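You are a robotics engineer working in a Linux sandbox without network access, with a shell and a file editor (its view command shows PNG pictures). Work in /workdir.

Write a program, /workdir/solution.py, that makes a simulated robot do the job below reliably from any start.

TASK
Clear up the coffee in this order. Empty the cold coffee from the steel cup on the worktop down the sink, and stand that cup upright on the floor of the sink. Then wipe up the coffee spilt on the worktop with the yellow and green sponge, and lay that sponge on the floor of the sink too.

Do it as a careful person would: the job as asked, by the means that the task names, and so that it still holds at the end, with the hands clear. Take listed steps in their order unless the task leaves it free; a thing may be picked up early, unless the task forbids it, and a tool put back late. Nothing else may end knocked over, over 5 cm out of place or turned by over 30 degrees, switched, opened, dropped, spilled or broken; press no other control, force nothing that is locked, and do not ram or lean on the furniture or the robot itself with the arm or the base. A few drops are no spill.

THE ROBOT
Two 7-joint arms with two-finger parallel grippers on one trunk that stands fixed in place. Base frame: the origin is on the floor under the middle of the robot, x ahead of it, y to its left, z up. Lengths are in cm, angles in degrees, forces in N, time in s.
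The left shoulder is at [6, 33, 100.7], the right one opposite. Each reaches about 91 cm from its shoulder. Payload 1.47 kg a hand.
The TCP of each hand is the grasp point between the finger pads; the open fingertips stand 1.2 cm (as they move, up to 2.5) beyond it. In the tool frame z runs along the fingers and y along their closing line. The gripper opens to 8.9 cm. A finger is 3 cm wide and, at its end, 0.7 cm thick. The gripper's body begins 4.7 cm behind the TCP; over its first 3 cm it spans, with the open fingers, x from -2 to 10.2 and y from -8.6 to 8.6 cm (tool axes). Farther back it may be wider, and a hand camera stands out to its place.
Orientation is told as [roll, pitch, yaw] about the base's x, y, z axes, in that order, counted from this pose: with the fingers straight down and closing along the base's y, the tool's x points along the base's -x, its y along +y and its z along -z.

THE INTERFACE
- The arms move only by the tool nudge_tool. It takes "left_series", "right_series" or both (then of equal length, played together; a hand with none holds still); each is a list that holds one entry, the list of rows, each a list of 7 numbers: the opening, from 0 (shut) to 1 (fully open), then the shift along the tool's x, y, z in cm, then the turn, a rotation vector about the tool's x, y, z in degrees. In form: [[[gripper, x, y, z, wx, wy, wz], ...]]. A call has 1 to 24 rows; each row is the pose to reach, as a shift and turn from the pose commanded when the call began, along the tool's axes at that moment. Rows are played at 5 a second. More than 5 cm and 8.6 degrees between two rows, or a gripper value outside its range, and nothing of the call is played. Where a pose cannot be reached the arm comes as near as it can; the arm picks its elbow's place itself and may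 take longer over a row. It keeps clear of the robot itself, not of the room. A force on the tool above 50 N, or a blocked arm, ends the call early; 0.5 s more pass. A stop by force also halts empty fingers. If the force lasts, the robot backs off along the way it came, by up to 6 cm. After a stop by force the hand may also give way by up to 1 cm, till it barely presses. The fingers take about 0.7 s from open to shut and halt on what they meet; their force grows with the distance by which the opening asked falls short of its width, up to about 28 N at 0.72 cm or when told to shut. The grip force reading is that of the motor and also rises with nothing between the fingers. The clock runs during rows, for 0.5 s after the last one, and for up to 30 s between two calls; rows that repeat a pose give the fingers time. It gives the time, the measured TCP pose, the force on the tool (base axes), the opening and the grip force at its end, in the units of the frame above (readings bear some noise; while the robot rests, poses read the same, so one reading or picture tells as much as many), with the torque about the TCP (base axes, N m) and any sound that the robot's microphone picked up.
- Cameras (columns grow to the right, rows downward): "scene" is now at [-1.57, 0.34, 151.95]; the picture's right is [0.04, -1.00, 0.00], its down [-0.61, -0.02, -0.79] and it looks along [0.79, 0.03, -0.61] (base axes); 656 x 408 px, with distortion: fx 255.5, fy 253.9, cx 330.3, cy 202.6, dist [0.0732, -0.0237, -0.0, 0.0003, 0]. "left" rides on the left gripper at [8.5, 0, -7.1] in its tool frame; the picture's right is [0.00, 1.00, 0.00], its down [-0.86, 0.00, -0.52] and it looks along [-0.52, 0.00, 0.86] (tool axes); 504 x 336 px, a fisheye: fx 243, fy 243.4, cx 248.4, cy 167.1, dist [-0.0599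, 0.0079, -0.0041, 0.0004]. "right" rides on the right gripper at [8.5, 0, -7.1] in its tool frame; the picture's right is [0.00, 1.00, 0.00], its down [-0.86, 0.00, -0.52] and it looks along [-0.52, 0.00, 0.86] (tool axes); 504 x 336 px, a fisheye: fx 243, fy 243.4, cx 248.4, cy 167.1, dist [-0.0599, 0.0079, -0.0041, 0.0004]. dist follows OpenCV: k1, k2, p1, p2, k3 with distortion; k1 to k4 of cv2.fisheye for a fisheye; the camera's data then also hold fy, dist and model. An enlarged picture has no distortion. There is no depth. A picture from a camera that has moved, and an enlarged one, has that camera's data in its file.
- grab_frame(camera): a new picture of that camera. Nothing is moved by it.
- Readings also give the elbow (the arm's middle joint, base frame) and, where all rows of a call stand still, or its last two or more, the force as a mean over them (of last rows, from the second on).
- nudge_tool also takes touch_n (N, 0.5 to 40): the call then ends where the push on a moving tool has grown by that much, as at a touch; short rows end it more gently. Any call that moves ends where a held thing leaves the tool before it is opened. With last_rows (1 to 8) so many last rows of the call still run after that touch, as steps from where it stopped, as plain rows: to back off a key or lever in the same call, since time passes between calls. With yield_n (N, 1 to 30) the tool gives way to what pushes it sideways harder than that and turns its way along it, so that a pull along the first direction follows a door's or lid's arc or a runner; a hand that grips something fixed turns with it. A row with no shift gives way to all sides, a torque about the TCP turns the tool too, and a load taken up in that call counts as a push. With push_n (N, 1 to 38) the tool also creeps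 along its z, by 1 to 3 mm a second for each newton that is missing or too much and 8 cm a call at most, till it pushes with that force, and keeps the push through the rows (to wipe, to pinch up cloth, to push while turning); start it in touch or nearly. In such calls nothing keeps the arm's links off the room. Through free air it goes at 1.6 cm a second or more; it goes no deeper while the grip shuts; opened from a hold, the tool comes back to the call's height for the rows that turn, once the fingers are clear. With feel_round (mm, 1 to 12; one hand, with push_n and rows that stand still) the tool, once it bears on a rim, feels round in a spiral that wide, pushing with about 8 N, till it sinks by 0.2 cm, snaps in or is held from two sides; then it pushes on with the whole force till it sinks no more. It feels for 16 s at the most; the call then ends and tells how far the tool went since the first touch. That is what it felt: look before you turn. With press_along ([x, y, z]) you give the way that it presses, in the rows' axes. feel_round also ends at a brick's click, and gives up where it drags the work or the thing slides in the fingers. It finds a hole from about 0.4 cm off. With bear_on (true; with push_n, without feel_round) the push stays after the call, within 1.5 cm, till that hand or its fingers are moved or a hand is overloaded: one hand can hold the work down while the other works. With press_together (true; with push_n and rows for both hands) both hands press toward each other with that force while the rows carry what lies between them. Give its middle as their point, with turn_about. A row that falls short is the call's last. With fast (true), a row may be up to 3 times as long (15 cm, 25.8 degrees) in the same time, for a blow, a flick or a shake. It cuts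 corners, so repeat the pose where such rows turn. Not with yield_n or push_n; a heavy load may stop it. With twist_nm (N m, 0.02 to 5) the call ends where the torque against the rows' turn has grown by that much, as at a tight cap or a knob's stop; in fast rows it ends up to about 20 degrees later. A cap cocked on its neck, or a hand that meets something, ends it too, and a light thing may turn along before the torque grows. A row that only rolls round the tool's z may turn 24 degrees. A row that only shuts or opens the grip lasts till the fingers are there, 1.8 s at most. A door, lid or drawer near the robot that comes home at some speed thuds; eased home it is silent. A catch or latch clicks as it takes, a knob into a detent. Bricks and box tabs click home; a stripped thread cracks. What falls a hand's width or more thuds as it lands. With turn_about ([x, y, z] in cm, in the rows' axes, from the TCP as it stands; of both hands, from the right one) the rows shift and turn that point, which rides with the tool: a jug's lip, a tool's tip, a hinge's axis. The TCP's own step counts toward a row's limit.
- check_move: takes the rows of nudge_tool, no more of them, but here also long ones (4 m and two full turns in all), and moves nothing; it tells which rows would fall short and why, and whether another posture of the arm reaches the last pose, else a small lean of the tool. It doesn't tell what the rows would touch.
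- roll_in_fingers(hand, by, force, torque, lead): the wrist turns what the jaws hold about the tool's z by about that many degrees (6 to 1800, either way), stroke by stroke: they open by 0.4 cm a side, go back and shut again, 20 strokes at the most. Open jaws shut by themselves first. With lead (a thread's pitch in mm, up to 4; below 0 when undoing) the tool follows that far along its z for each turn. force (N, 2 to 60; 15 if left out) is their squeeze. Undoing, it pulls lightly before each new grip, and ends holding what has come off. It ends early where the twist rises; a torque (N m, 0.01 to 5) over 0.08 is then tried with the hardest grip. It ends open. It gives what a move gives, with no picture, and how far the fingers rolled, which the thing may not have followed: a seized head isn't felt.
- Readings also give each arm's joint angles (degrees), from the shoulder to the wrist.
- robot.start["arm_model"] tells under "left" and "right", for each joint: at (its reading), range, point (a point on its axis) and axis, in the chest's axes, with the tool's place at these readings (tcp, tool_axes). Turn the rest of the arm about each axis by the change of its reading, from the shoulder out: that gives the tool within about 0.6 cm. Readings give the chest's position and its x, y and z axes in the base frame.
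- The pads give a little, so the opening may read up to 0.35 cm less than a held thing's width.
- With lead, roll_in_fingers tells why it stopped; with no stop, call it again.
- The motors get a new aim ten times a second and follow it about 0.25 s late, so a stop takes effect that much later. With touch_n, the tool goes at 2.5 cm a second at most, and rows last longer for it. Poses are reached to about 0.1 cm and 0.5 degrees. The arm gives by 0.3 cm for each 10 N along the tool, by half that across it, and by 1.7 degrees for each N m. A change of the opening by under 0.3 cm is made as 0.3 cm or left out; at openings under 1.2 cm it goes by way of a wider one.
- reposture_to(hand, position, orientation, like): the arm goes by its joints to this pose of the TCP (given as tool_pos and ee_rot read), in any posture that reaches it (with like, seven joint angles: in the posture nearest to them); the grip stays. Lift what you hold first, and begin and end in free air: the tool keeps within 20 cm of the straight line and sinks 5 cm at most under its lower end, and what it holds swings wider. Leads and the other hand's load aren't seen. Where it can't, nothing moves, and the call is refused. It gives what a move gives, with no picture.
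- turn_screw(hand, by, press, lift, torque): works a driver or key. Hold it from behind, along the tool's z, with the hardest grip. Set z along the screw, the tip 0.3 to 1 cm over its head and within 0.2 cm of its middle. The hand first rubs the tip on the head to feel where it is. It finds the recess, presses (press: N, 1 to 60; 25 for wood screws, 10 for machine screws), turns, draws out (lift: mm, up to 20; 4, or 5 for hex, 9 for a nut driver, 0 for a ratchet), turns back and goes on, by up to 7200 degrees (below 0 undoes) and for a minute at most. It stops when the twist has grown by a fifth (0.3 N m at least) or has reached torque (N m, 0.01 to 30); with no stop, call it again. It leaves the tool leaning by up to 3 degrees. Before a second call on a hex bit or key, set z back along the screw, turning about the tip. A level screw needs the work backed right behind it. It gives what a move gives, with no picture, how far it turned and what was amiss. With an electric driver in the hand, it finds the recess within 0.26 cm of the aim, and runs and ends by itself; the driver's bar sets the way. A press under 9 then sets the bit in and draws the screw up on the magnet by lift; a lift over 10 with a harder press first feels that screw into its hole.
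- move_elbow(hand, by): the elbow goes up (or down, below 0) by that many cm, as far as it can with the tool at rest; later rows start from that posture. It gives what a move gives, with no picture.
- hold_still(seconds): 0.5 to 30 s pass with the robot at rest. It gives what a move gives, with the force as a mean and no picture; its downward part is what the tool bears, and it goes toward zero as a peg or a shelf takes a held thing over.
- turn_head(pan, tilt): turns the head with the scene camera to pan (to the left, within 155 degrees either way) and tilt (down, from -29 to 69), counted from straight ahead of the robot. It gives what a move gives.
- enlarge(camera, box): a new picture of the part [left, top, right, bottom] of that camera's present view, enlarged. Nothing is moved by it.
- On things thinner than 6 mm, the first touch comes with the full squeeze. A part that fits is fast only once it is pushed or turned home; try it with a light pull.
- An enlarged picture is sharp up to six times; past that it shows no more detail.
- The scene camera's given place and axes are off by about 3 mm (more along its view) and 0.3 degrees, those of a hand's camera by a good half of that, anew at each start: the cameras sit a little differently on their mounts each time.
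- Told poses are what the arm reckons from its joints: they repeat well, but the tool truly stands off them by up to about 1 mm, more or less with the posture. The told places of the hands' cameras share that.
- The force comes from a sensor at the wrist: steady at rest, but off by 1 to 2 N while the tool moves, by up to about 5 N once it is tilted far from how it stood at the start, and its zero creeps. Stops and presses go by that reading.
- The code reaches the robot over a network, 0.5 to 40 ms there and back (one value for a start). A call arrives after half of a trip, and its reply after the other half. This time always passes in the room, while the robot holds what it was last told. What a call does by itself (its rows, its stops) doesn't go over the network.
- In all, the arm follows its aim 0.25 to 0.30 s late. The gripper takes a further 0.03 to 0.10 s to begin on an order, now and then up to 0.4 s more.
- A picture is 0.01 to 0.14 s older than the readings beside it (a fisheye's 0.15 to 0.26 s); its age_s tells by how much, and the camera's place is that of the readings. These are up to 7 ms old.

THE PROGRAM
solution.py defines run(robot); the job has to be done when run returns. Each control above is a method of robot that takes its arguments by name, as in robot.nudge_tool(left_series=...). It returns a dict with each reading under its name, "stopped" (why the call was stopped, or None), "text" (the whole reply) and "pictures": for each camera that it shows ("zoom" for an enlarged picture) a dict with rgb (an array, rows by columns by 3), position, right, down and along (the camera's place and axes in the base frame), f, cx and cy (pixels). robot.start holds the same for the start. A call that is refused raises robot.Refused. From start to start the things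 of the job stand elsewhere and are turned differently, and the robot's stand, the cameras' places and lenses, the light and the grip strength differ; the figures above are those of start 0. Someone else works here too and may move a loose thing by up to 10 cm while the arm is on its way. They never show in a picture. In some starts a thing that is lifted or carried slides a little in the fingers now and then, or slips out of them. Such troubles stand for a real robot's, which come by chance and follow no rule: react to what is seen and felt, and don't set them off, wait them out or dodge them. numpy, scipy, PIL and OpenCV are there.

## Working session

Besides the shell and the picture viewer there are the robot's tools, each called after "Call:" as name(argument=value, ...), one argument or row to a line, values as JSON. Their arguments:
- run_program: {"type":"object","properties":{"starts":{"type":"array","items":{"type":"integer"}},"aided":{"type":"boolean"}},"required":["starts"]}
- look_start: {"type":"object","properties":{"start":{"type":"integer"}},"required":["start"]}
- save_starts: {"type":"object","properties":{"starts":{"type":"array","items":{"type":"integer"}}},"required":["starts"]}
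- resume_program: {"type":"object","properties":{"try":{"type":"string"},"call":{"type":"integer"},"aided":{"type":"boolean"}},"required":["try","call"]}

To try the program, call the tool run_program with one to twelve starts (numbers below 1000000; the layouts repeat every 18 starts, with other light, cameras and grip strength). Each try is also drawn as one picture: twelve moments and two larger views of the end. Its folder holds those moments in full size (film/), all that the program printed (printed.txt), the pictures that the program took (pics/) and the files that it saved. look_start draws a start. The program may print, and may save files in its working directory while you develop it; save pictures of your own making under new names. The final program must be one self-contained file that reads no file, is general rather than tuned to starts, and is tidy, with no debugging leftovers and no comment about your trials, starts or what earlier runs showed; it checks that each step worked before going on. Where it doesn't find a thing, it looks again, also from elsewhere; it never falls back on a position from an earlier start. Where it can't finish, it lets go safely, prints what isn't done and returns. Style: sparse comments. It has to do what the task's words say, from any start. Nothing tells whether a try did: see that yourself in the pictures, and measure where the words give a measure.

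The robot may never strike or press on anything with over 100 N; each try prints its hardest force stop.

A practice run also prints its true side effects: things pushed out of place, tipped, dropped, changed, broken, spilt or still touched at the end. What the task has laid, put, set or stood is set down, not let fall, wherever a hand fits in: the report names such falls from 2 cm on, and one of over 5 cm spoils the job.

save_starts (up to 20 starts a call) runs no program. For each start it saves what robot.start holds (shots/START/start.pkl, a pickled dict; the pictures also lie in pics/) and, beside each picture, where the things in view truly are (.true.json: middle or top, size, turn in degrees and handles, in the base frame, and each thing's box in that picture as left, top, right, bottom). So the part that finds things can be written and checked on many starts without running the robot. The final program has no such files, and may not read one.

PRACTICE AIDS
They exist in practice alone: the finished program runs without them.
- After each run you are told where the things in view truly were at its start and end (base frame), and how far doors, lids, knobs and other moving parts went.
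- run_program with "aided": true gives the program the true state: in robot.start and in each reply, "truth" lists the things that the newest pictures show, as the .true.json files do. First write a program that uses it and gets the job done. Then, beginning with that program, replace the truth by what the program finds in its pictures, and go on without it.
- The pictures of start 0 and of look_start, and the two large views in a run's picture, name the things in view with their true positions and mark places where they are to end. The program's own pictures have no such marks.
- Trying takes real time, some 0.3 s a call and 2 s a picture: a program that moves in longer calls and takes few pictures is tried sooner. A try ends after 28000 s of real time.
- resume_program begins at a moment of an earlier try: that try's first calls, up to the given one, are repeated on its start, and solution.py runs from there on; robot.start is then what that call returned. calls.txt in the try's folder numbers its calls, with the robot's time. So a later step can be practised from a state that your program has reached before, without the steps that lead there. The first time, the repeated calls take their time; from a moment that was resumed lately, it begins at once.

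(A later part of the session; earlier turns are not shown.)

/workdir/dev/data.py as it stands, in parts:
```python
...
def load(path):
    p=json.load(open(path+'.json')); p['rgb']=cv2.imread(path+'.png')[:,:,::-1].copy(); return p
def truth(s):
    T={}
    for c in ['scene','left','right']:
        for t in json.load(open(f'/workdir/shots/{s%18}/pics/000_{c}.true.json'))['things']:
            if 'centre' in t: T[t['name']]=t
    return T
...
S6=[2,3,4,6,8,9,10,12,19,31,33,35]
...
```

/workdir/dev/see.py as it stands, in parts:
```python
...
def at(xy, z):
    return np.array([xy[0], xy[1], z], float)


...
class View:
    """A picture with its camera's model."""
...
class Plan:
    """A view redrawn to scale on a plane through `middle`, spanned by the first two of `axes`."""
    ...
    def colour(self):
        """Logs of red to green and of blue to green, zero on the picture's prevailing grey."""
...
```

```bash
cd /workdir; cat dev/viz.py; cat dev/data.py; cat dev/sheet.py; cat dev/plan1.py; nproc; free -g
```

```text
import sys; sys.path.insert(0,'/workdir/dev')
from base import *
import pickle, json
def grid(c,z,x0,x1,y0,y1,res,step=5):
    im=np.ascontiguousarray(c.plan(z,x0,x1,y0,y1,res)[:,:,::-1])
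    for x in range(int(np.ceil(x0/step)*step),int(x1),step):
        r=int((x1-x)/res); cv2.line(im,(0,r),(12,r),(0,255,255),1); cv2.putText(im,str(x),(14,r+4),0,0.4,(0,255,255),1)
        for y in range(int(np.ceil(y0/step)*step),int(y1),step): cv2.circle(im,(int((y1-y)/res),r),1,(0,0,255),-1)
    for y in range(int(np.ceil(y0/step)*step),int(y1),step):
        cc=int((y1-y)/res); cv2.putText(im,str(y),(cc-8,12),0,0.4,(0,255,255),1)
    return im
def load(path):
    p=json.load(open(path+'.json')); p['rgb']=cv2.imread(path+'.png')[:,:,::-1].copy(); return p
def spheres(K,q):
    p,R,P,A=K.fk(np.array(q,float))
    S=[]
    sh,el,W=P[0],P[3],P[4]
    for t in np.linspace(0,1,8): S.append((sh+(el-sh)*t,6.0,'upper'))
    fa=A[4]; 
    if fa@(W-el)<0: fa=-fa
    b=W-fa*34.25
    for t in np.linspace(0,1,3): S.append((el+(b-el)*t+fa*4*t,5.5,'elbow'))
    for t in np.linspace(0.15,1,10): S.append((b+(W-b)*t,4.8,'fore'))
    for sg in (-1,1):
        for d in (0,5,10): S.append((W+A[5]*sg*(5.5-0.25*d)-fa*d,4.2,'wrist%+d'%sg))
    S.append((p+R@[-5,0,-15],2.2,'box'))
    z=R[:,2]
    for d in (9,12,15,18,21,24): S.append((p-z*d,4.5,'hand'))
    for sg in (-1,1):
        S.append((p+R@[0,6.6*sg,-6.5],2.0,'knuckle')); S.append((p+R@[0,4.8*sg,0],1.2,'finger'))
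    S.append((p+R@[8.3,0,-7],2.4,'cam')); S.append((p+R@[6,0,-11],2,'cam'))
    return S
def draw(im,c,S,k=1):
    for ctr,r,n in S:
        uv=c.project(ctr)*k; d=np.linalg.norm(ctr-c.pos)
        if (ctr-c.pos)@c.R[2]>5:
            v=(ctr-c.pos)/d; a=np.cross(v,[0,0,1.]); a/=np.linalg.norm(a); b=np.cross(v,a); t=np.linspace(0,6.3,40)
            pts=c.project(ctr+r*(np.cos(t)[:,None]*a+np.sin(t)[:,None]*b))*k
            cv2.polylines(im,[pts.astype(np.int32)],True,(0,0,255),1)

def clear(S,sx,sy):
    out={}
    def upd(k,d):
        out[k]=min(out.get(k,99),d)
    for c,r,n in S:
        x,y,z=c[0]-sx,c[1]-sy,c[2]
        qx,qy=abs(x)-(16.2-7),abs(y)-(34-7)
        inside=-(np.hypot(max(qx,0),max(qy,0))+min(max(qx,qy),0)-7)
        if inside>0: d=min(np.hypot(inside,max(z-88.2,0)), z-70.2 if n!='finger' else 99)
        elif x<-24: d=np.hypot(-24-x,max(z-88,0))
        else: d=z-88.2 if n!='finger' else 99
        upd(n+'/top',d-r)
        def box(lo,hi): return np.linalg.norm(np.maximum(0,np.maximum(np.array(lo)-[x,y,z],[x,y,z]-np.array(hi))))
        upd(n+'/caddy',box([6.3,-4,79],[16,25,89])-r); upd(n+'/soap',box([6,8,85],[14,14,102])-r)
        upd(n+'/rack',box([-19,32,88],[25,80,104])-r)
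        upd(n+'/spout',min(np.linalg.norm(np.array([x,y,z])-[1.8+18.2*t,-8.3-6.9*t,zz])-rr for t,zz,rr in [(0,110,3),(0,114,3),(.2,116,2),(.4,116,2),(.6,117,2),(.8,117,2),(1,112,2),(1,104,2.2),(1,96,2.5)])-r)
    return out
def worst(S,sx,sy,n=3):
    o=clear(S,sx,sy); return ' '.join(f'{k}:{v:.1f}' for k,v in sorted(o.items(),key=lambda kv:kv[1])[:n])
FAR=np.diag([1.,-1,-1])
def aim2(h,l): return turn([0,0,1],h)@turn([0,1,0],-l)@FAR
import sys, json, glob, os, cv2, numpy as np
def load(path):
    p=json.load(open(path+'.json')); p['rgb']=cv2.imread(path+'.png')[:,:,::-1].copy(); return p
def truth(s):
    T={}
    for c in ['scene','left','right']:
        for t in json.load(open(f'/workdir/shots/{s%18}/pics/000_{c}.true.json'))['things']:
            if 'centre' in t: T[t['name']]=t
    return T
def pics(d, kind=''):
    return [f[:-4] for f in sorted(glob.glob(d+'/pics/*.png')) if kind in os.path.basename(f)]
S6=[2,3,4,6,8,9,10,12,19,31,33,35]
np.set_printoptions(precision=2,suppress=True,linewidth=200)
import sys, cv2, glob, numpy as np, os
def sheet(files, out, cols=3, w=504, h=336):
    ims=[]
    for f in files:
        im=cv2.resize(cv2.imread(f),(w,h),interpolation=cv2.INTER_AREA); cv2.putText(im,os.path.basename(f)[:-4],(4,16),0,0.55,(0,0,255),2); ims.append(im)
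    while len(ims)%cols: ims.append(np.zeros_like(ims[0]))
    cv2.imwrite(out,np.vstack([np.hstack(ims[i:i+cols]) for i in range(0,len(ims),cols)]))
if __name__=='__main__':
    d=sys.argv[1]; a,b=int(sys.argv[2]),int(sys.argv[3])
    fs=[f for f in sorted(glob.glob(d+'/pics/*.png')) if a<=int(os.path.basename(f).split('_')[0])<=b and (len(sys.argv)<6 or sys.argv[5] in f)]
    n=len(fs); cols=3 if n<=12 else 4 if n<=20 else 5
    sheet(fs,sys.argv[4],cols,*( (504,336) if cols==3 else (390,260) if cols==4 else (315,210)))
from viz import *
np.set_printoptions(precision=0,suppress=True)
s=pickle.load(open('/workdir/shots/0/start.pkl','rb')); K=Kin(s,'left'); KR=Kin(s,'right')
for sx,sy in [(66.5,28.5),(71.5,23.5),(61.5,33.5)]:
  print('SINK',sx,sy)
  for Hend in (-160,120):
    q=np.array([30,20,0,70,0,60,0.]); print('Hend',Hend)
    path=[((-5,-15,97),-35,35),((-5,-16,92),-35,35),((-6,-18,92),-35,15)]
    for t in np.linspace(0,1,5): path.append(((-6,-18,92),-35+(Hend+35)*t,10-20*t))
    for l in (-25,-40,-55,-70,-80): path.append(((-3,-18,92),Hend,l))
    for p,h,l in path:
        p=np.array([sx+p[0],sy+p[1],p[2]]); q,e=K.ik(p,aim2(h,l),q); print(p,round(h),l,q,round(e,2),worst(spheres(K,q),sx,sy))
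  for h in (-40,-60,-75,-90):
    for rel in [(-4.8,0),(-4,-6),(-4.8,5)]:
      q=np.array([10,20,0,70,0,60,0.]); res=[]
      for z in (95,88,82,75.7):
        p=np.array([sx+rel[0],sy+rel[1],z]); q,e=K.ik(p,aim2(h,35),q); res.append(worst(spheres(K,q),sx,sy,1))
      print('place',h,rel,q,round(e,2),res[:-1],worst(spheres(K,q),sx,sy))
2
               total        used        free      shared  buff/cache   available
Mem:               3           0           3           0           0           3
Swap:              0           0           0
```

```bash
cd /workdir; ls runs; ls runs/004_start0/pics | grep png | tr '\n' ' '; echo; ls runs/005_start0/pics | grep png | tr '\n' ' '; echo; ls runs/006_start2/pics | grep png | tr '\n' ' '; cat runs/004_start0/printed.txt | cut -c1-260; cat shots/0/pics/000_scene.true.json | head -c 5000
```

```text
002_start0
003_start0
004_start0
005_start0
006_start10
006_start12
006_start19
006_start2
006_start3
006_start31
006_start33
006_start35
006_start4
006_start6
006_start8
006_start9
000_left.png 000_right.png 000_scene.png 005_scene.png 007_left.png 010_left.png 012_left.png 014_left.png 017_left.png 019_left.png 023_left.png 027_left.png 029_left.png 031_left.png 032_scene.png 034_left.png 036_left.png 038_left.png 041_left.png 042_scene.png 047_left.png 049_left.png 052_left.png 054_left.png 056_left.png 061_right.png 063_right.png 066_right.png 072_right.png 074_right.png 076_right.png 079_right.png 081_right.png 083_right.png 086_right.png 087_scene.png 
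088_right.png 095_right.png 103_right.png 113_right.png 123_right.png 124_scene.png 126_right.png 129_right.png 131_right.png 133_right.png 135_scene.png 
000_left.png 000_right.png 000_scene.png 005_scene.png 006_zoom.png 008_right.png 010_right.png 014_right.png right repo [-44. -26.  -0. 106.   1.  90.  -4.] 0.0 -> [ 31.9 -58.1 120. ] [-45.5 -25.9   0.6 105.9   1.2  90.   -4.5] 3.3 None
left repo [-22. -34.  -0. 111.   0.  93.  -3.] 0.0 -> [ 35.  45. 120.] [-21.4 -34.3  -0.9 111.6  -0.1  92.6  -2.2] 6.8 None
left repo [ 29. -13.  -1. 112.   6.  62. -17.] 0.0 -> [ 48.    8.2 112. ] [ 28.  -13.2   0.4 112.2   5.9  61.9 -17.3] 10.4 None
l 13.7 [ 59.2 -18.1 104.1] err 0.3 [39. 32.  7. 73. -5. 45.  3.] F [1.0, 0.5, -0.7] T [-0.1, 0.09, -0.09] o 8.88 0.1  
l 15.0 [ 61.7 -20.4  97.7] err 0.1 [40. 42.  6. 68. -6. 41.  3.] F [0.4, 0.2, -1.0] T [-0.08, 0.01, -0.04] o 8.88 0.2  
l 17.6 [ 63.5 -22.1  93.6] err 0.1 [40. 50.  6. 60. -6. 40.  3.] F [0.7, 0.9, -0.1] T [-0.12, 0.09, -0.09] o 8.88 0.0  
l 19.8 [ 63.5 -22.1  93.5] err 0.0 [40. 50.  6. 60. -6. 40.  3.] F [1.1, 1.0, -0.2] T [-0.11, 0.09, -0.08] o 6.96 26.7  
l 20.8 [ 63.5 -22.1  95.4] err 0.1 [40. 50.  6. 58. -6. 43.  3.] F [0.7, 0.4, -2.2] T [-0.1, 0.04, -0.07] o 6.96 27.1  
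l 26.1 [60.6  8.3 92.5] err 0.1 [ 12.  12.  12. 122.  12.  18. -22.] F [0.7, 0.0, -1.7] T [-0.03, 0.05, -0.04] o 6.88 24.0  
l 27.1 [60.5  8.6 92. ] err 0.1 [ 12.  12.  12. 122.  12.  17. -22.] F [0.9, 0.2, -1.6] T [-0.04, 0.09, -0.05] o 6.88 24.0  
l 32.4 [60.   8.5 91. ] err 0.0 [ 39.  28. -18.  91.   9.  63. 117.] F [-0.1, -0.1, -1.2] T [0.04, -0.01, -0.01] o 6.88 24.4  
l 33.4 [60.   8.4 91. ] err 0.1 [ 40.  28. -20.  91.  10.  63. 128.] F [0.2, -0.3, -1.5] T [0.05, 0.03, -0.01] o 6.88 23.8  
l 35.3 [59.9  8.6 91. ] err 0.1 [ 33.  19. -15. 107.  29.  45. 111.] F [0.3, 0.3, -1.5] T [-0.04, 0.05, -0.02] o 6.88 23.5  
l 37.3 [60.1  8.5 91. ] err 0.2 [ 23.  16.  -7. 116.  60.  38.  81.] F [0.6, 0.1, -1.7] T [-0.07, 0.06, -0.07] o 6.84 23.1  
l 39.1 [62.9  8.4 91. ] err 0.1 [ 16.  21.  -4. 112.  82.  46.  61.] F [0.8, 0.2, -1.0] T [-0.05, 0.05, -0.09] o 6.84 22.5  
l 40.6 [63.   8.6 90.9] err 0.1 [  9.  24.  -1. 115.  97.  57.  44.] F [0.9, 0.3, -1.2] T [-0.09, 0.01, -0.13] o 6.84 22.0  
l 42.2 [63.   8.5 91. ] err 0.0 [  4.  29.   0. 115. 106.  69.  35.] F [1.3, -0.1, -0.6] T [0.0, 0.02, -0.18] o 6.84 22.2  
[1.3, 0.3, -0.8]
l 48.3 [59.5  8.5 91.1] err 0.1 [ 38.  26. -16.  92.   8.  63. 130.] F [0.3, -0.3, -0.5] T [0.04, 0.04, 0.0] o 6.84 22.2  
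l 53.6 [59.5  8.6 91. ] err 0.1 [ 17.  12.   8. 122.   2.  19.  -7.] F [0.7, 0.1, -1.3] T [-0.04, 0.05, -0.03] o 6.84 22.5  
l 54.6 [59.5  8.5 91. ] err 0.1 [  8.  12.  17. 124.  16.  16. -31.] F [0.7, 0.6, -1.0] T [-0.1, 0.07, -0.07] o 6.84 22.2  
l 57.7 [61.7 28.5 77.5] err 0.1 [ -20.   34.   18.  110.   33.   40. -111.] F [0.6, 0.5, -1.5] T [-0.11, 0.06, -0.04] o 6.84 22.3  
l 59.8 [61.7 28.4 75.7] err 1.7 [ -20.   36.   18.  110.   33.   38. -112.] F [0.8, 0.2, -0.5] T [-0.05, 0.04, -0.05] o 6.84 22.5  
l 61.0 [61.7 28.4 75.7] err 0.0 [ -20.   36.   18.  110.   33.   38. -112.] F [0.2, 0.2, -0.6] T [-0.08, 0.02, -0.01] o 8.88 0.1  
l 62.9 [60.5 32.6 95. ] err 0.1 [ -25.   16.   16.  105.   29.   63. -104.] F [-0.2, -0.4, -1.1] T [-0.01, -0.02, 0.0] o 8.88 0.0  
l 64.9 [ 51.5  36.4 112. ] err 0.1 [-28. -15.  14. 112.  20.  72. -58.] F [0.7, -0.1, -0.9] T [-0.03, 0.07, -0.02] o 8.88 0.0  
left repo [-22. -34.  -0. 111.   0.  93.  -3.] 0.0 -> [ 35.   45.  120.1] [-21.6 -34.2  -0.7 111.4   0.   92.6  -2.3] 66.7 None
sponge {'name': 'sponge', 'centre': [57.0, -51.6, 89.6], 'corners': [[62.3, -52.5, 89.7], [55.7, -46.4, 90.9], [51.7, -50.8, 88.3], [58.2, -56.9, 88.3]], 'top_z': 91.2} -42.74542503406499
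right repo [-19.  13.  -2.  89.   0.  78.  22.] 0.0 -> [ 57.  -51.5 104. ] [-19.2  12.8  -0.9  89.    0.1  78.3  22.4] 68.2 None
r 69.5 [ 57.  -51.7  94.1] err 0.1 [-19.  15.  -1. 102.   0.  62.  23.] F [-0.3, 0.1, 0.8] T [0.01, -0.04, 0.01] o 8.88 0.1  
r 71.5 [ 57.  -51.6  90.5] err 0.1 [-19.  17.  -1. 106.   0.  57.  22.] F [-0.2, 0.3, 0.5] T [-0.03, -0.04, 0.01] o 8.88 0.1  
r 72.7 [ 57.  -51.6  90.6] err 0.2 [-19.  17.  -1. 106.   0.  57.  22.] F [-0.3, 0.4, 3.0] T [-0.01, -0.03, 0.01] o 5.68 5.3  
r 74.2 [ 57.  -51.6  90.7] err 0.1 [-19.  17.  -1. 105.   0.  58.  23.] F [-0.5, 0.2, 3.4] T [0.04, -0.05, 0.01] o 5.12 7.1  
r 75.6 [ 57.  -51.6  90.7] err 0.0 [-19.  17.  -1. 105.   0.  58.  23.] F [-0.6, 0.0, 3.8] T [-0.04, -0.06, 0.01] o 4.68 8.3  
r 76.9 [ 57.  -51.6  90.8] err 0.0 [-19.  17.  -1. 105.   1.  58.  22.] F [-0.8, 0.3, 4.6] T [-0.01, -0.04, 0.01] o 4.24 9.9  
r 78.1 [ 57.  -51.6  92.8] err 0.2 [-19.  16.  -2. 103.   0.  61.  23.] F [-0.3, 0.1, 0.2] T [-0.01, -0.04, 0.0] o 4.2 9.3  
r 80.2 [ 55.2 -41.9  93. ] err 0.1 [-16.   8.   6. 114.  -1.  59. -10.] F [-0.1, 0.0, 0.2] T [0.02, -0.02, 0.01] o 4.2 9.0  
r 82.7 [ 55.4 -42.   90.9] err 1.2 [-16.  10.   6. 115.  -1.  55. -10.] F [-0.7, 0.0, 1.6] T [0.04, -0.06, 0.0] o 4.2 9.5  
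r 85.1 [ 55.3 -29.1  90.7] err 0.3 [ -6.   8.  11. 117.  -2.  54.   6.] F [-0.3, -2.3, 5.9] T [-0.11, -0.04, 0.01] o 4.24 10.2  
r 87.4 [ 55.4 -41.5  90.7] err 0.5 [-15.  10.   5. 115.  -1.  55. -10.] F [-0.7, 3.8, 6.7] T [0.06, -0.05, 0.01] o 4.24 9.6  
r 88.6 [ 55.1 -45.4  96.6] err 0.6 [-17.   7.   3. 108.  -0.  65. -14.] F [-0.3, 0.1, 0.1] T [0.0, -0.04, 0.02] o 4.2 9.1  
{"time_s": 0.0, "things": [{"name": "steel cup", "centre": [63.5, -22.1, 91.8], "size": [7.4, 7.4, 7.5], "yaw": 107.0, "tilt": 0, "foot_top_z": [88.0, 95.5], "box": [394, 211, 418, 240]}, {"name": "kitchen sink", "centre": [66.5, 28.5, 78.5], "size": [68.0, 33.0, 19.0], "yaw": -90.0, "tilt": 0, "foot_top_z": [69.0, 88.0], "box": [119, 184, 370, 274]}, {"name": "kitchen sink", "top": [62.0, 28.5, 70.2], "size": [54.0, 20.0], "yaw": -90.0}, {"name": "sponge", "centre": [57.0, -51.6, 89.6], "corners": [[62.3, -52.5, 89.7], [55.7, -46.4, 90.9], [51.7, -50.8, 88.3], [58.2, -56.9, 88.3]], "top_z": 91.2, "box": [485, 233, 520, 264]}, {"name": "green rag", "centre": [51.0, -15.1, 88.1], "corners": [[57.5, -21.1, 88.1], [54.1, -6.9, 88.1], [44.5, -9.1, 88.1], [47.8, -23.4, 88.1]], "top_z": 88.6, "own_corners": [[44.5, -9.1, 88.1], [47.8, -23.4, 88.1], [57.5, -21.1, 88.1], [54.1, -6.9, 88.1]], "lies_open": 1.0, "box": [360, 245, 417, 278]}, {"name": "tap spout", "centre": [77.3, 16.8, 113.6], "handles": [[77.2, 16.8, 116.5]], "moves": "turns", "axis": [0.0, 0.0, 1.0], "pivot": [86.5, 13.3, 103.2], "now": 0.0, "shut_open": [-35.0, 70.0], "box": [295, 131, 311, 164]}]}
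```

View /workdir/runs/006_start10/pics/006_zoom.png

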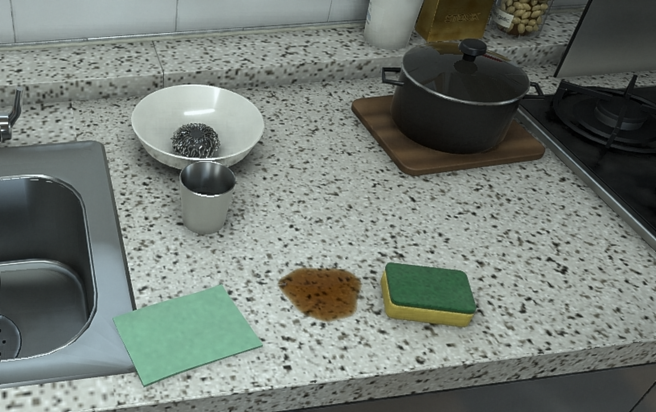

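```bash
cd /workdir/dev; cat p1_geom.py p2_see.py > see.py; cat > t4.py <<'E'
from see import *
from data import *
ims=[]
for s in S6:
    v=View(load(f'/workdir/runs/006_start{s}/pics/006_zoom'))
    T=truth(s)
    pl=Plan(v,np.array([64,-38,88.]),(28,34),0.2)
    r,b=pl.colour()
    sp=np.array(T['sponge']['centre']); 
    p2=Plan(v,at(sp,91.2),1.5,0.2); c=p2.rgb.reshape(-1,3).mean(0)
    rg=np.array(T['green rag']['centre']); p3=Plan(v,at(rg,88.3),2,0.2); c3=p3.rgb.reshape(-1,3).mean(0)
    w=np.median(pl.rgb[pl.seen],axis=0)
    f=lambda c:(np.log(c+6)-np.log(w+6))
    print(s,'white',w,'sponge',c,f(c),'rag',c3,f(c3))
    im=np.hstack([pl.rgb,np.dstack([np.clip(128+r*200,0,255)]*3),np.dstack([np.clip(128+b*200,0,255)]*3)])[::-1]
    ims.append(im[:,::-1])
cv2.imwrite('/workdir/v/a.png',np.vstack([np.hstack(ims[i:i+2]) for i in range(0,12,2)])[:,:,::-1].astype(np.uint8))
E
python3 t4.py
```

```text
2 white [142.34 155.8  146.91] sponge [62.58 99.26 71.29] [-0.77 -0.43 -0.68] rag [136.63 189.35 157.63] [-0.04  0.19  0.07]
3 white [157.69 174.5  176.07] sponge [ 72.54 116.51  93.57] [-0.73 -0.39 -0.6 ] rag [155.76 219.92 199.86] [-0.01  0.22  0.12]
4 white [147.67 153.52 144.56] sponge [59.79 90.99 66.54] [-0.85 -0.5  -0.73] rag [135.64 182.62 153.63] [-0.08  0.17  0.06]
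6 white [126.41 137.   130.11] sponge [52.53 86.33 62.69] [-0.82 -0.44 -0.68] rag [116.81 163.44 138.68] [-0.08  0.17  0.06]
8 white [153.38 153.3  144.37] sponge [ 68.99 100.07  73.01] [-0.75 -0.41 -0.64] rag [149.41 190.39 160.68] [-0.03  0.21  0.1 ]
9 white [137.67 148.43 141.88] sponge [60.47 94.08 70.41] [-0.77 -0.43 -0.66] rag [131.83 181.32 154.94] [-0.04  0.19  0.08]
10 white [145.86 157.37 150.1 ] sponge [54.55 94.81 67.05] [-0.92 -0.48 -0.76] rag [126.8  180.27 153.23] [-0.13  0.13  0.02]
12 white [138.98 148.48 146.34] sponge [ 65.98 104.3   82.68] [-0.7  -0.34 -0.54] rag [140.58 198.22 176.43] [0.01 0.28 0.18]
19 white [129.83 140.87 135.44] sponge [54.05 87.31 64.06] [-0.82 -0.45 -0.7 ] rag [121.14 169.71 144.28] [-0.07  0.18  0.06]
31 white [144.02 151.   141.08] sponge [61.98 95.57 68.8 ] [-0.79 -0.44 -0.68] rag [134.91 181.86 152.3 ] [-0.06  0.18  0.07]
33 white [146.71 158.59 150.18] sponge [58.24 98.78 69.66] [-0.87 -0.45 -0.72] rag [135.4  189.08 159.58] [-0.08  0.17  0.06]
35 white [158.8  161.89 150.39] sponge [59.57 95.49 66.21] [-0.92 -0.5  -0.77] rag [139.08 186.71 154.67] [-0.13  0.14  0.03]
```

View /workdir/v/a.png

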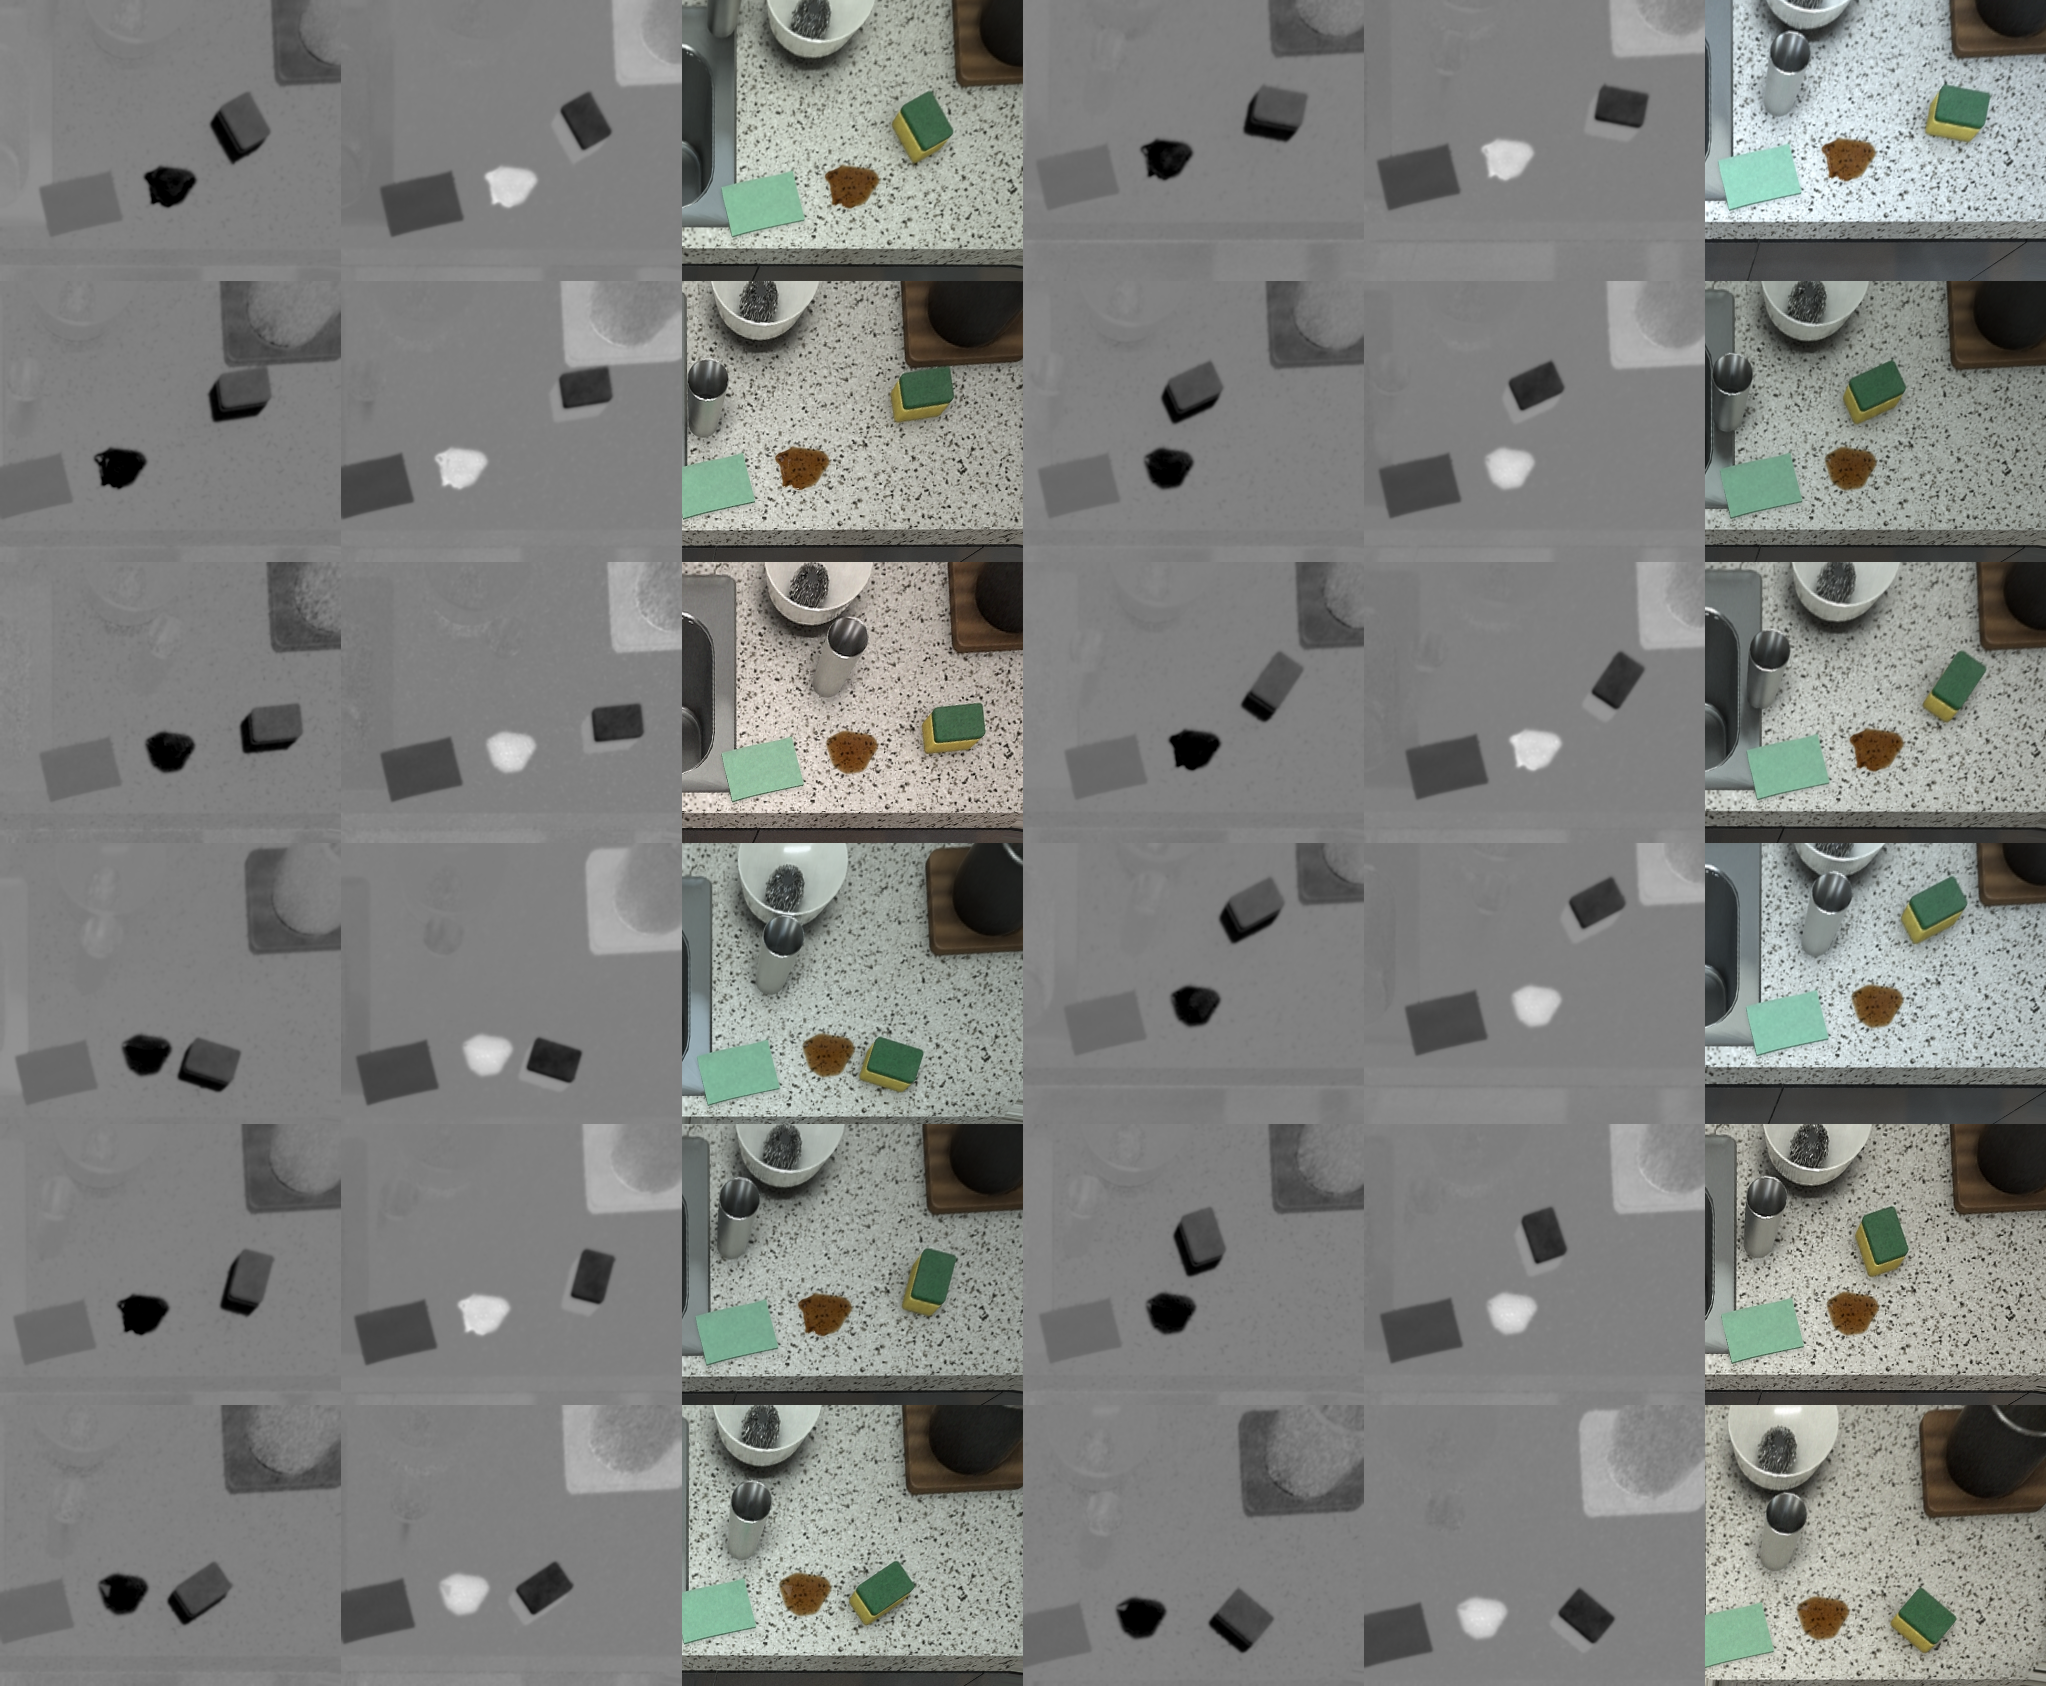

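```bash
cd /workdir; python3 dev/sheet.py runs/004_start0 61 86 v/a.png right; python3 dev/sheet.py runs/005_start0 88 135 v/b.png
```

```text
(no output)
```

View /workdir/v/a.png

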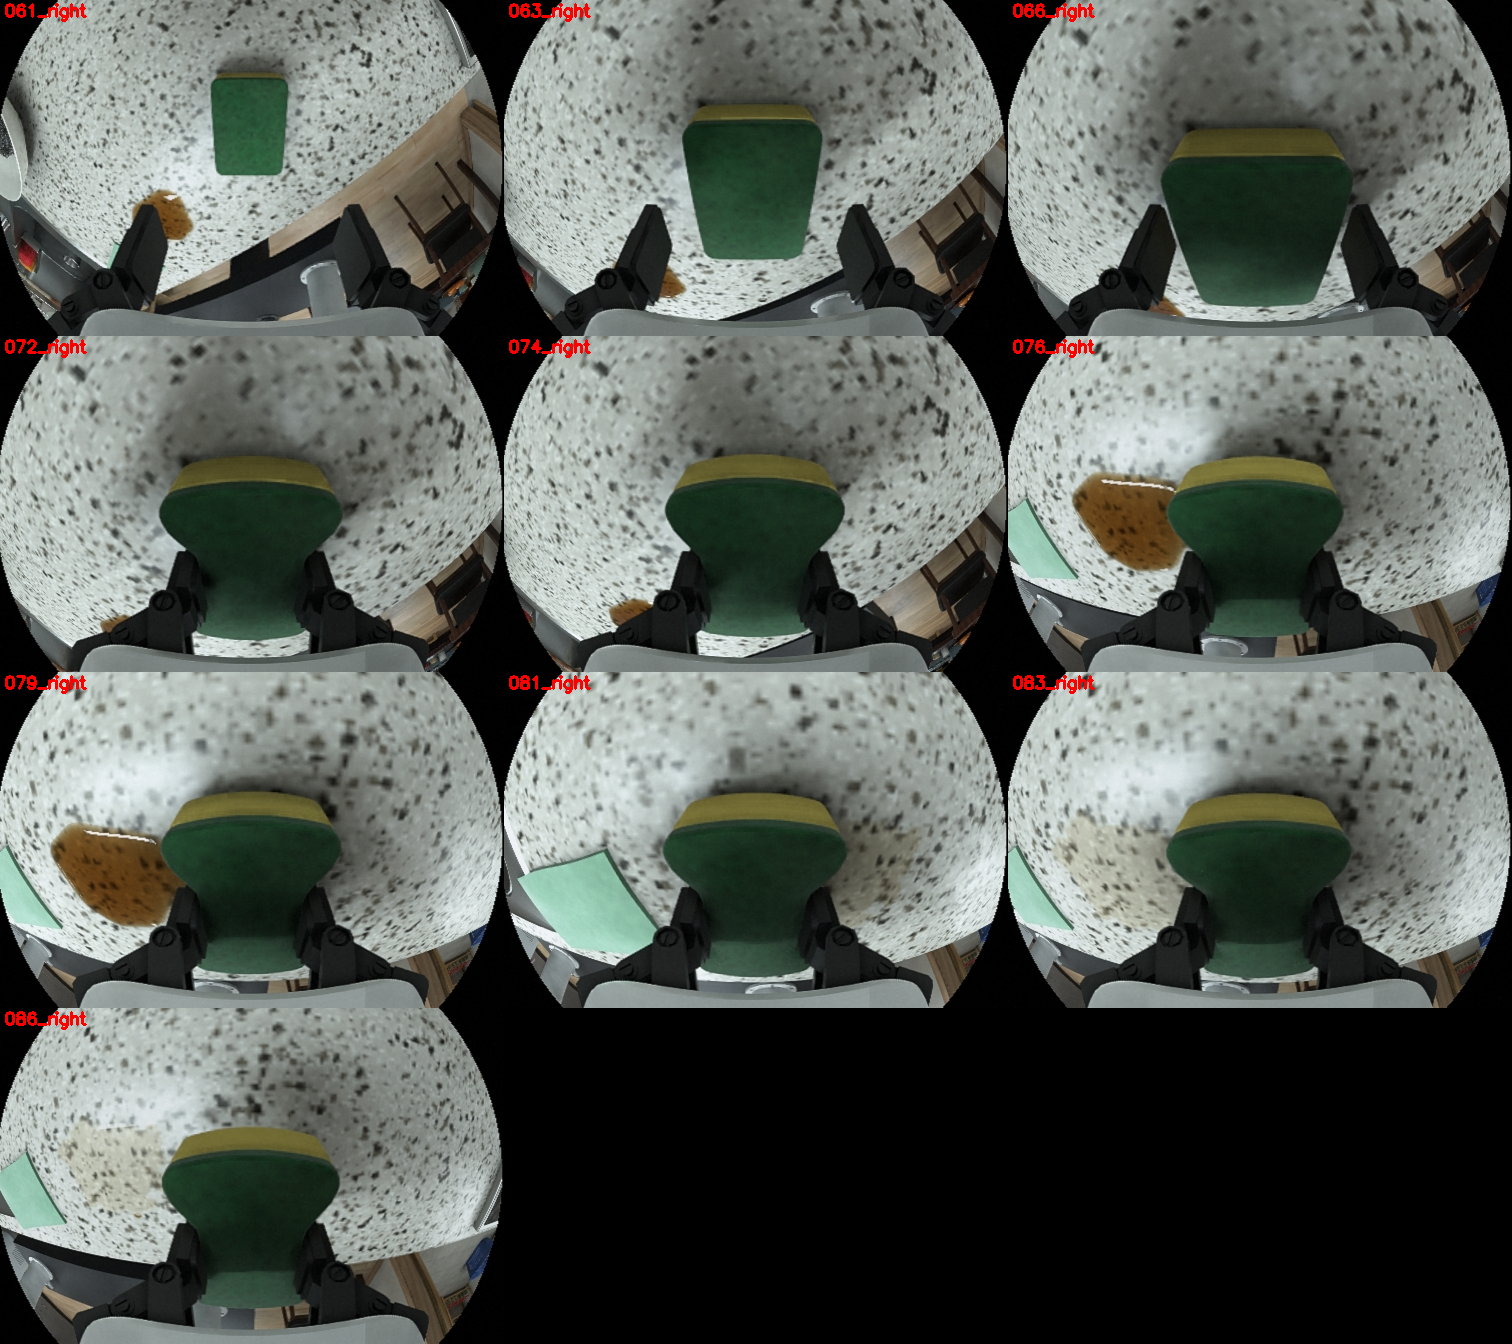

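View /workdir/v/b.png

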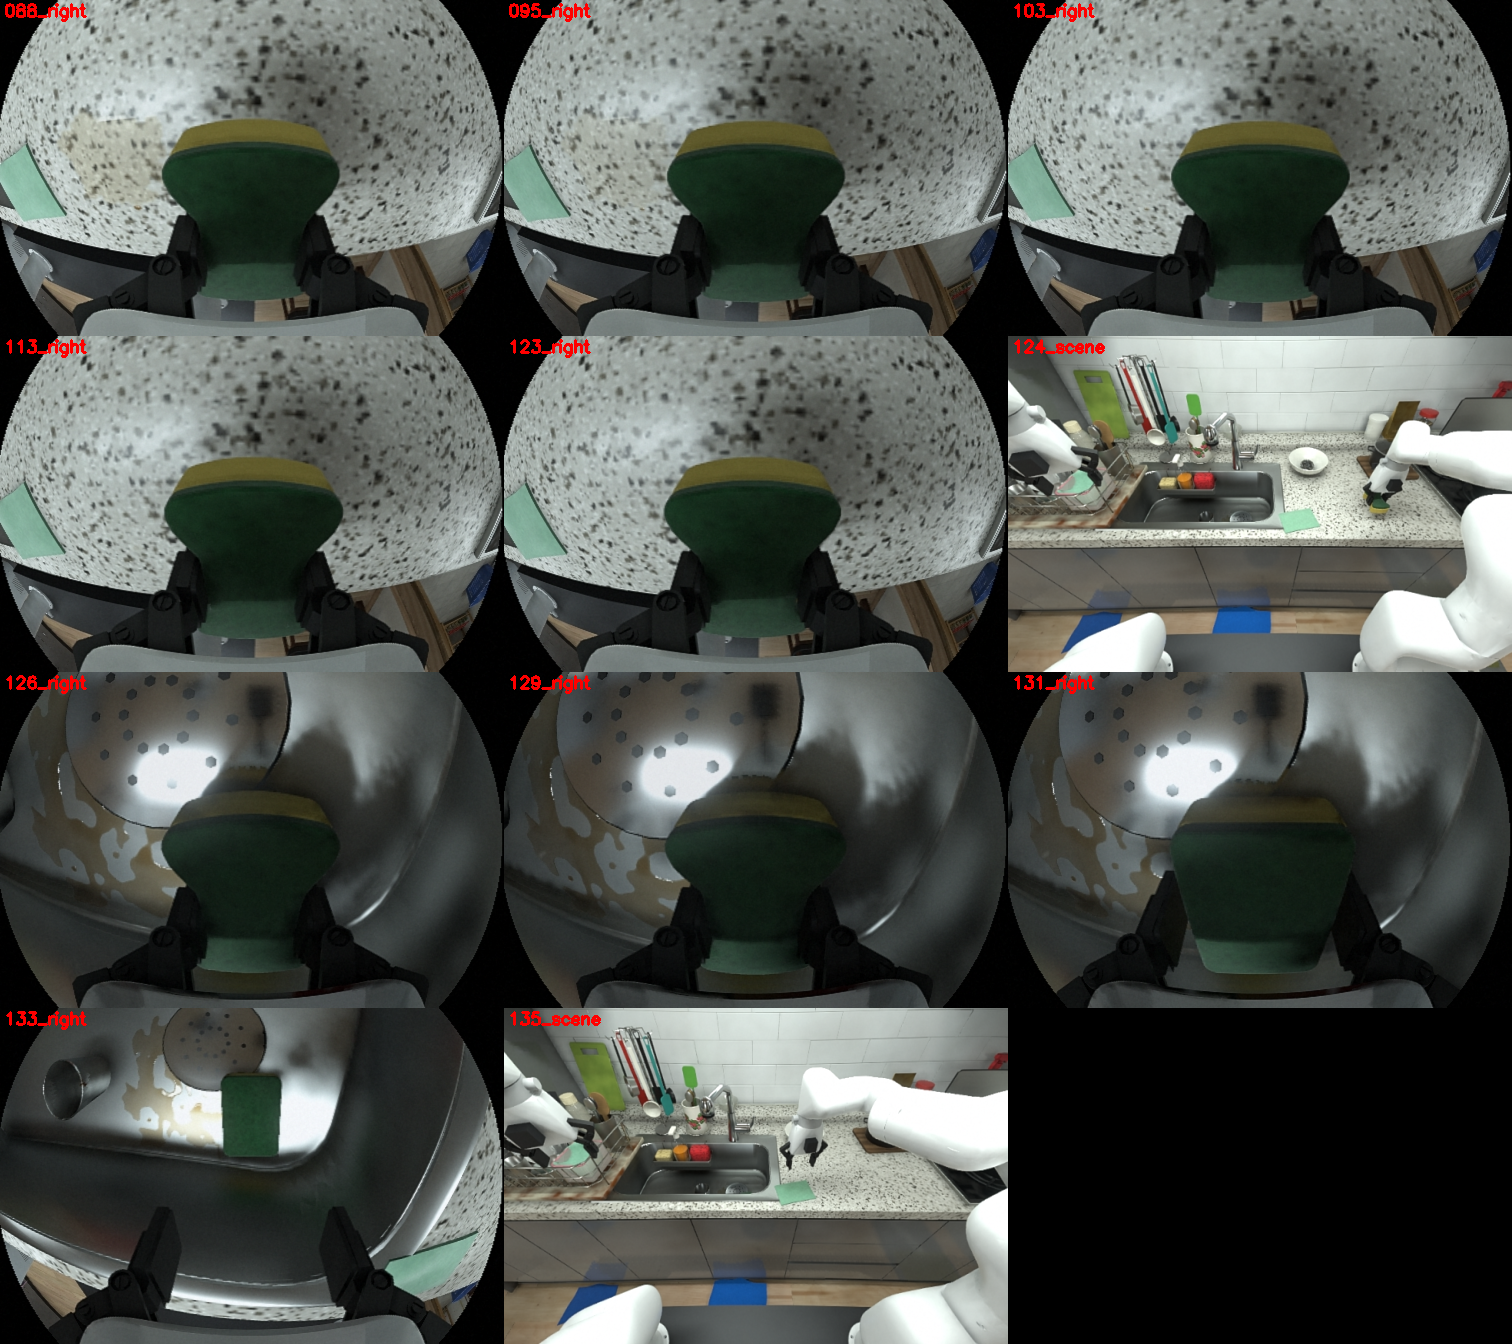

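```bash
cd /workdir; python3 dev/sheet.py runs/004_start0 10 56 v/a.png left
```

```text
(no output)
```

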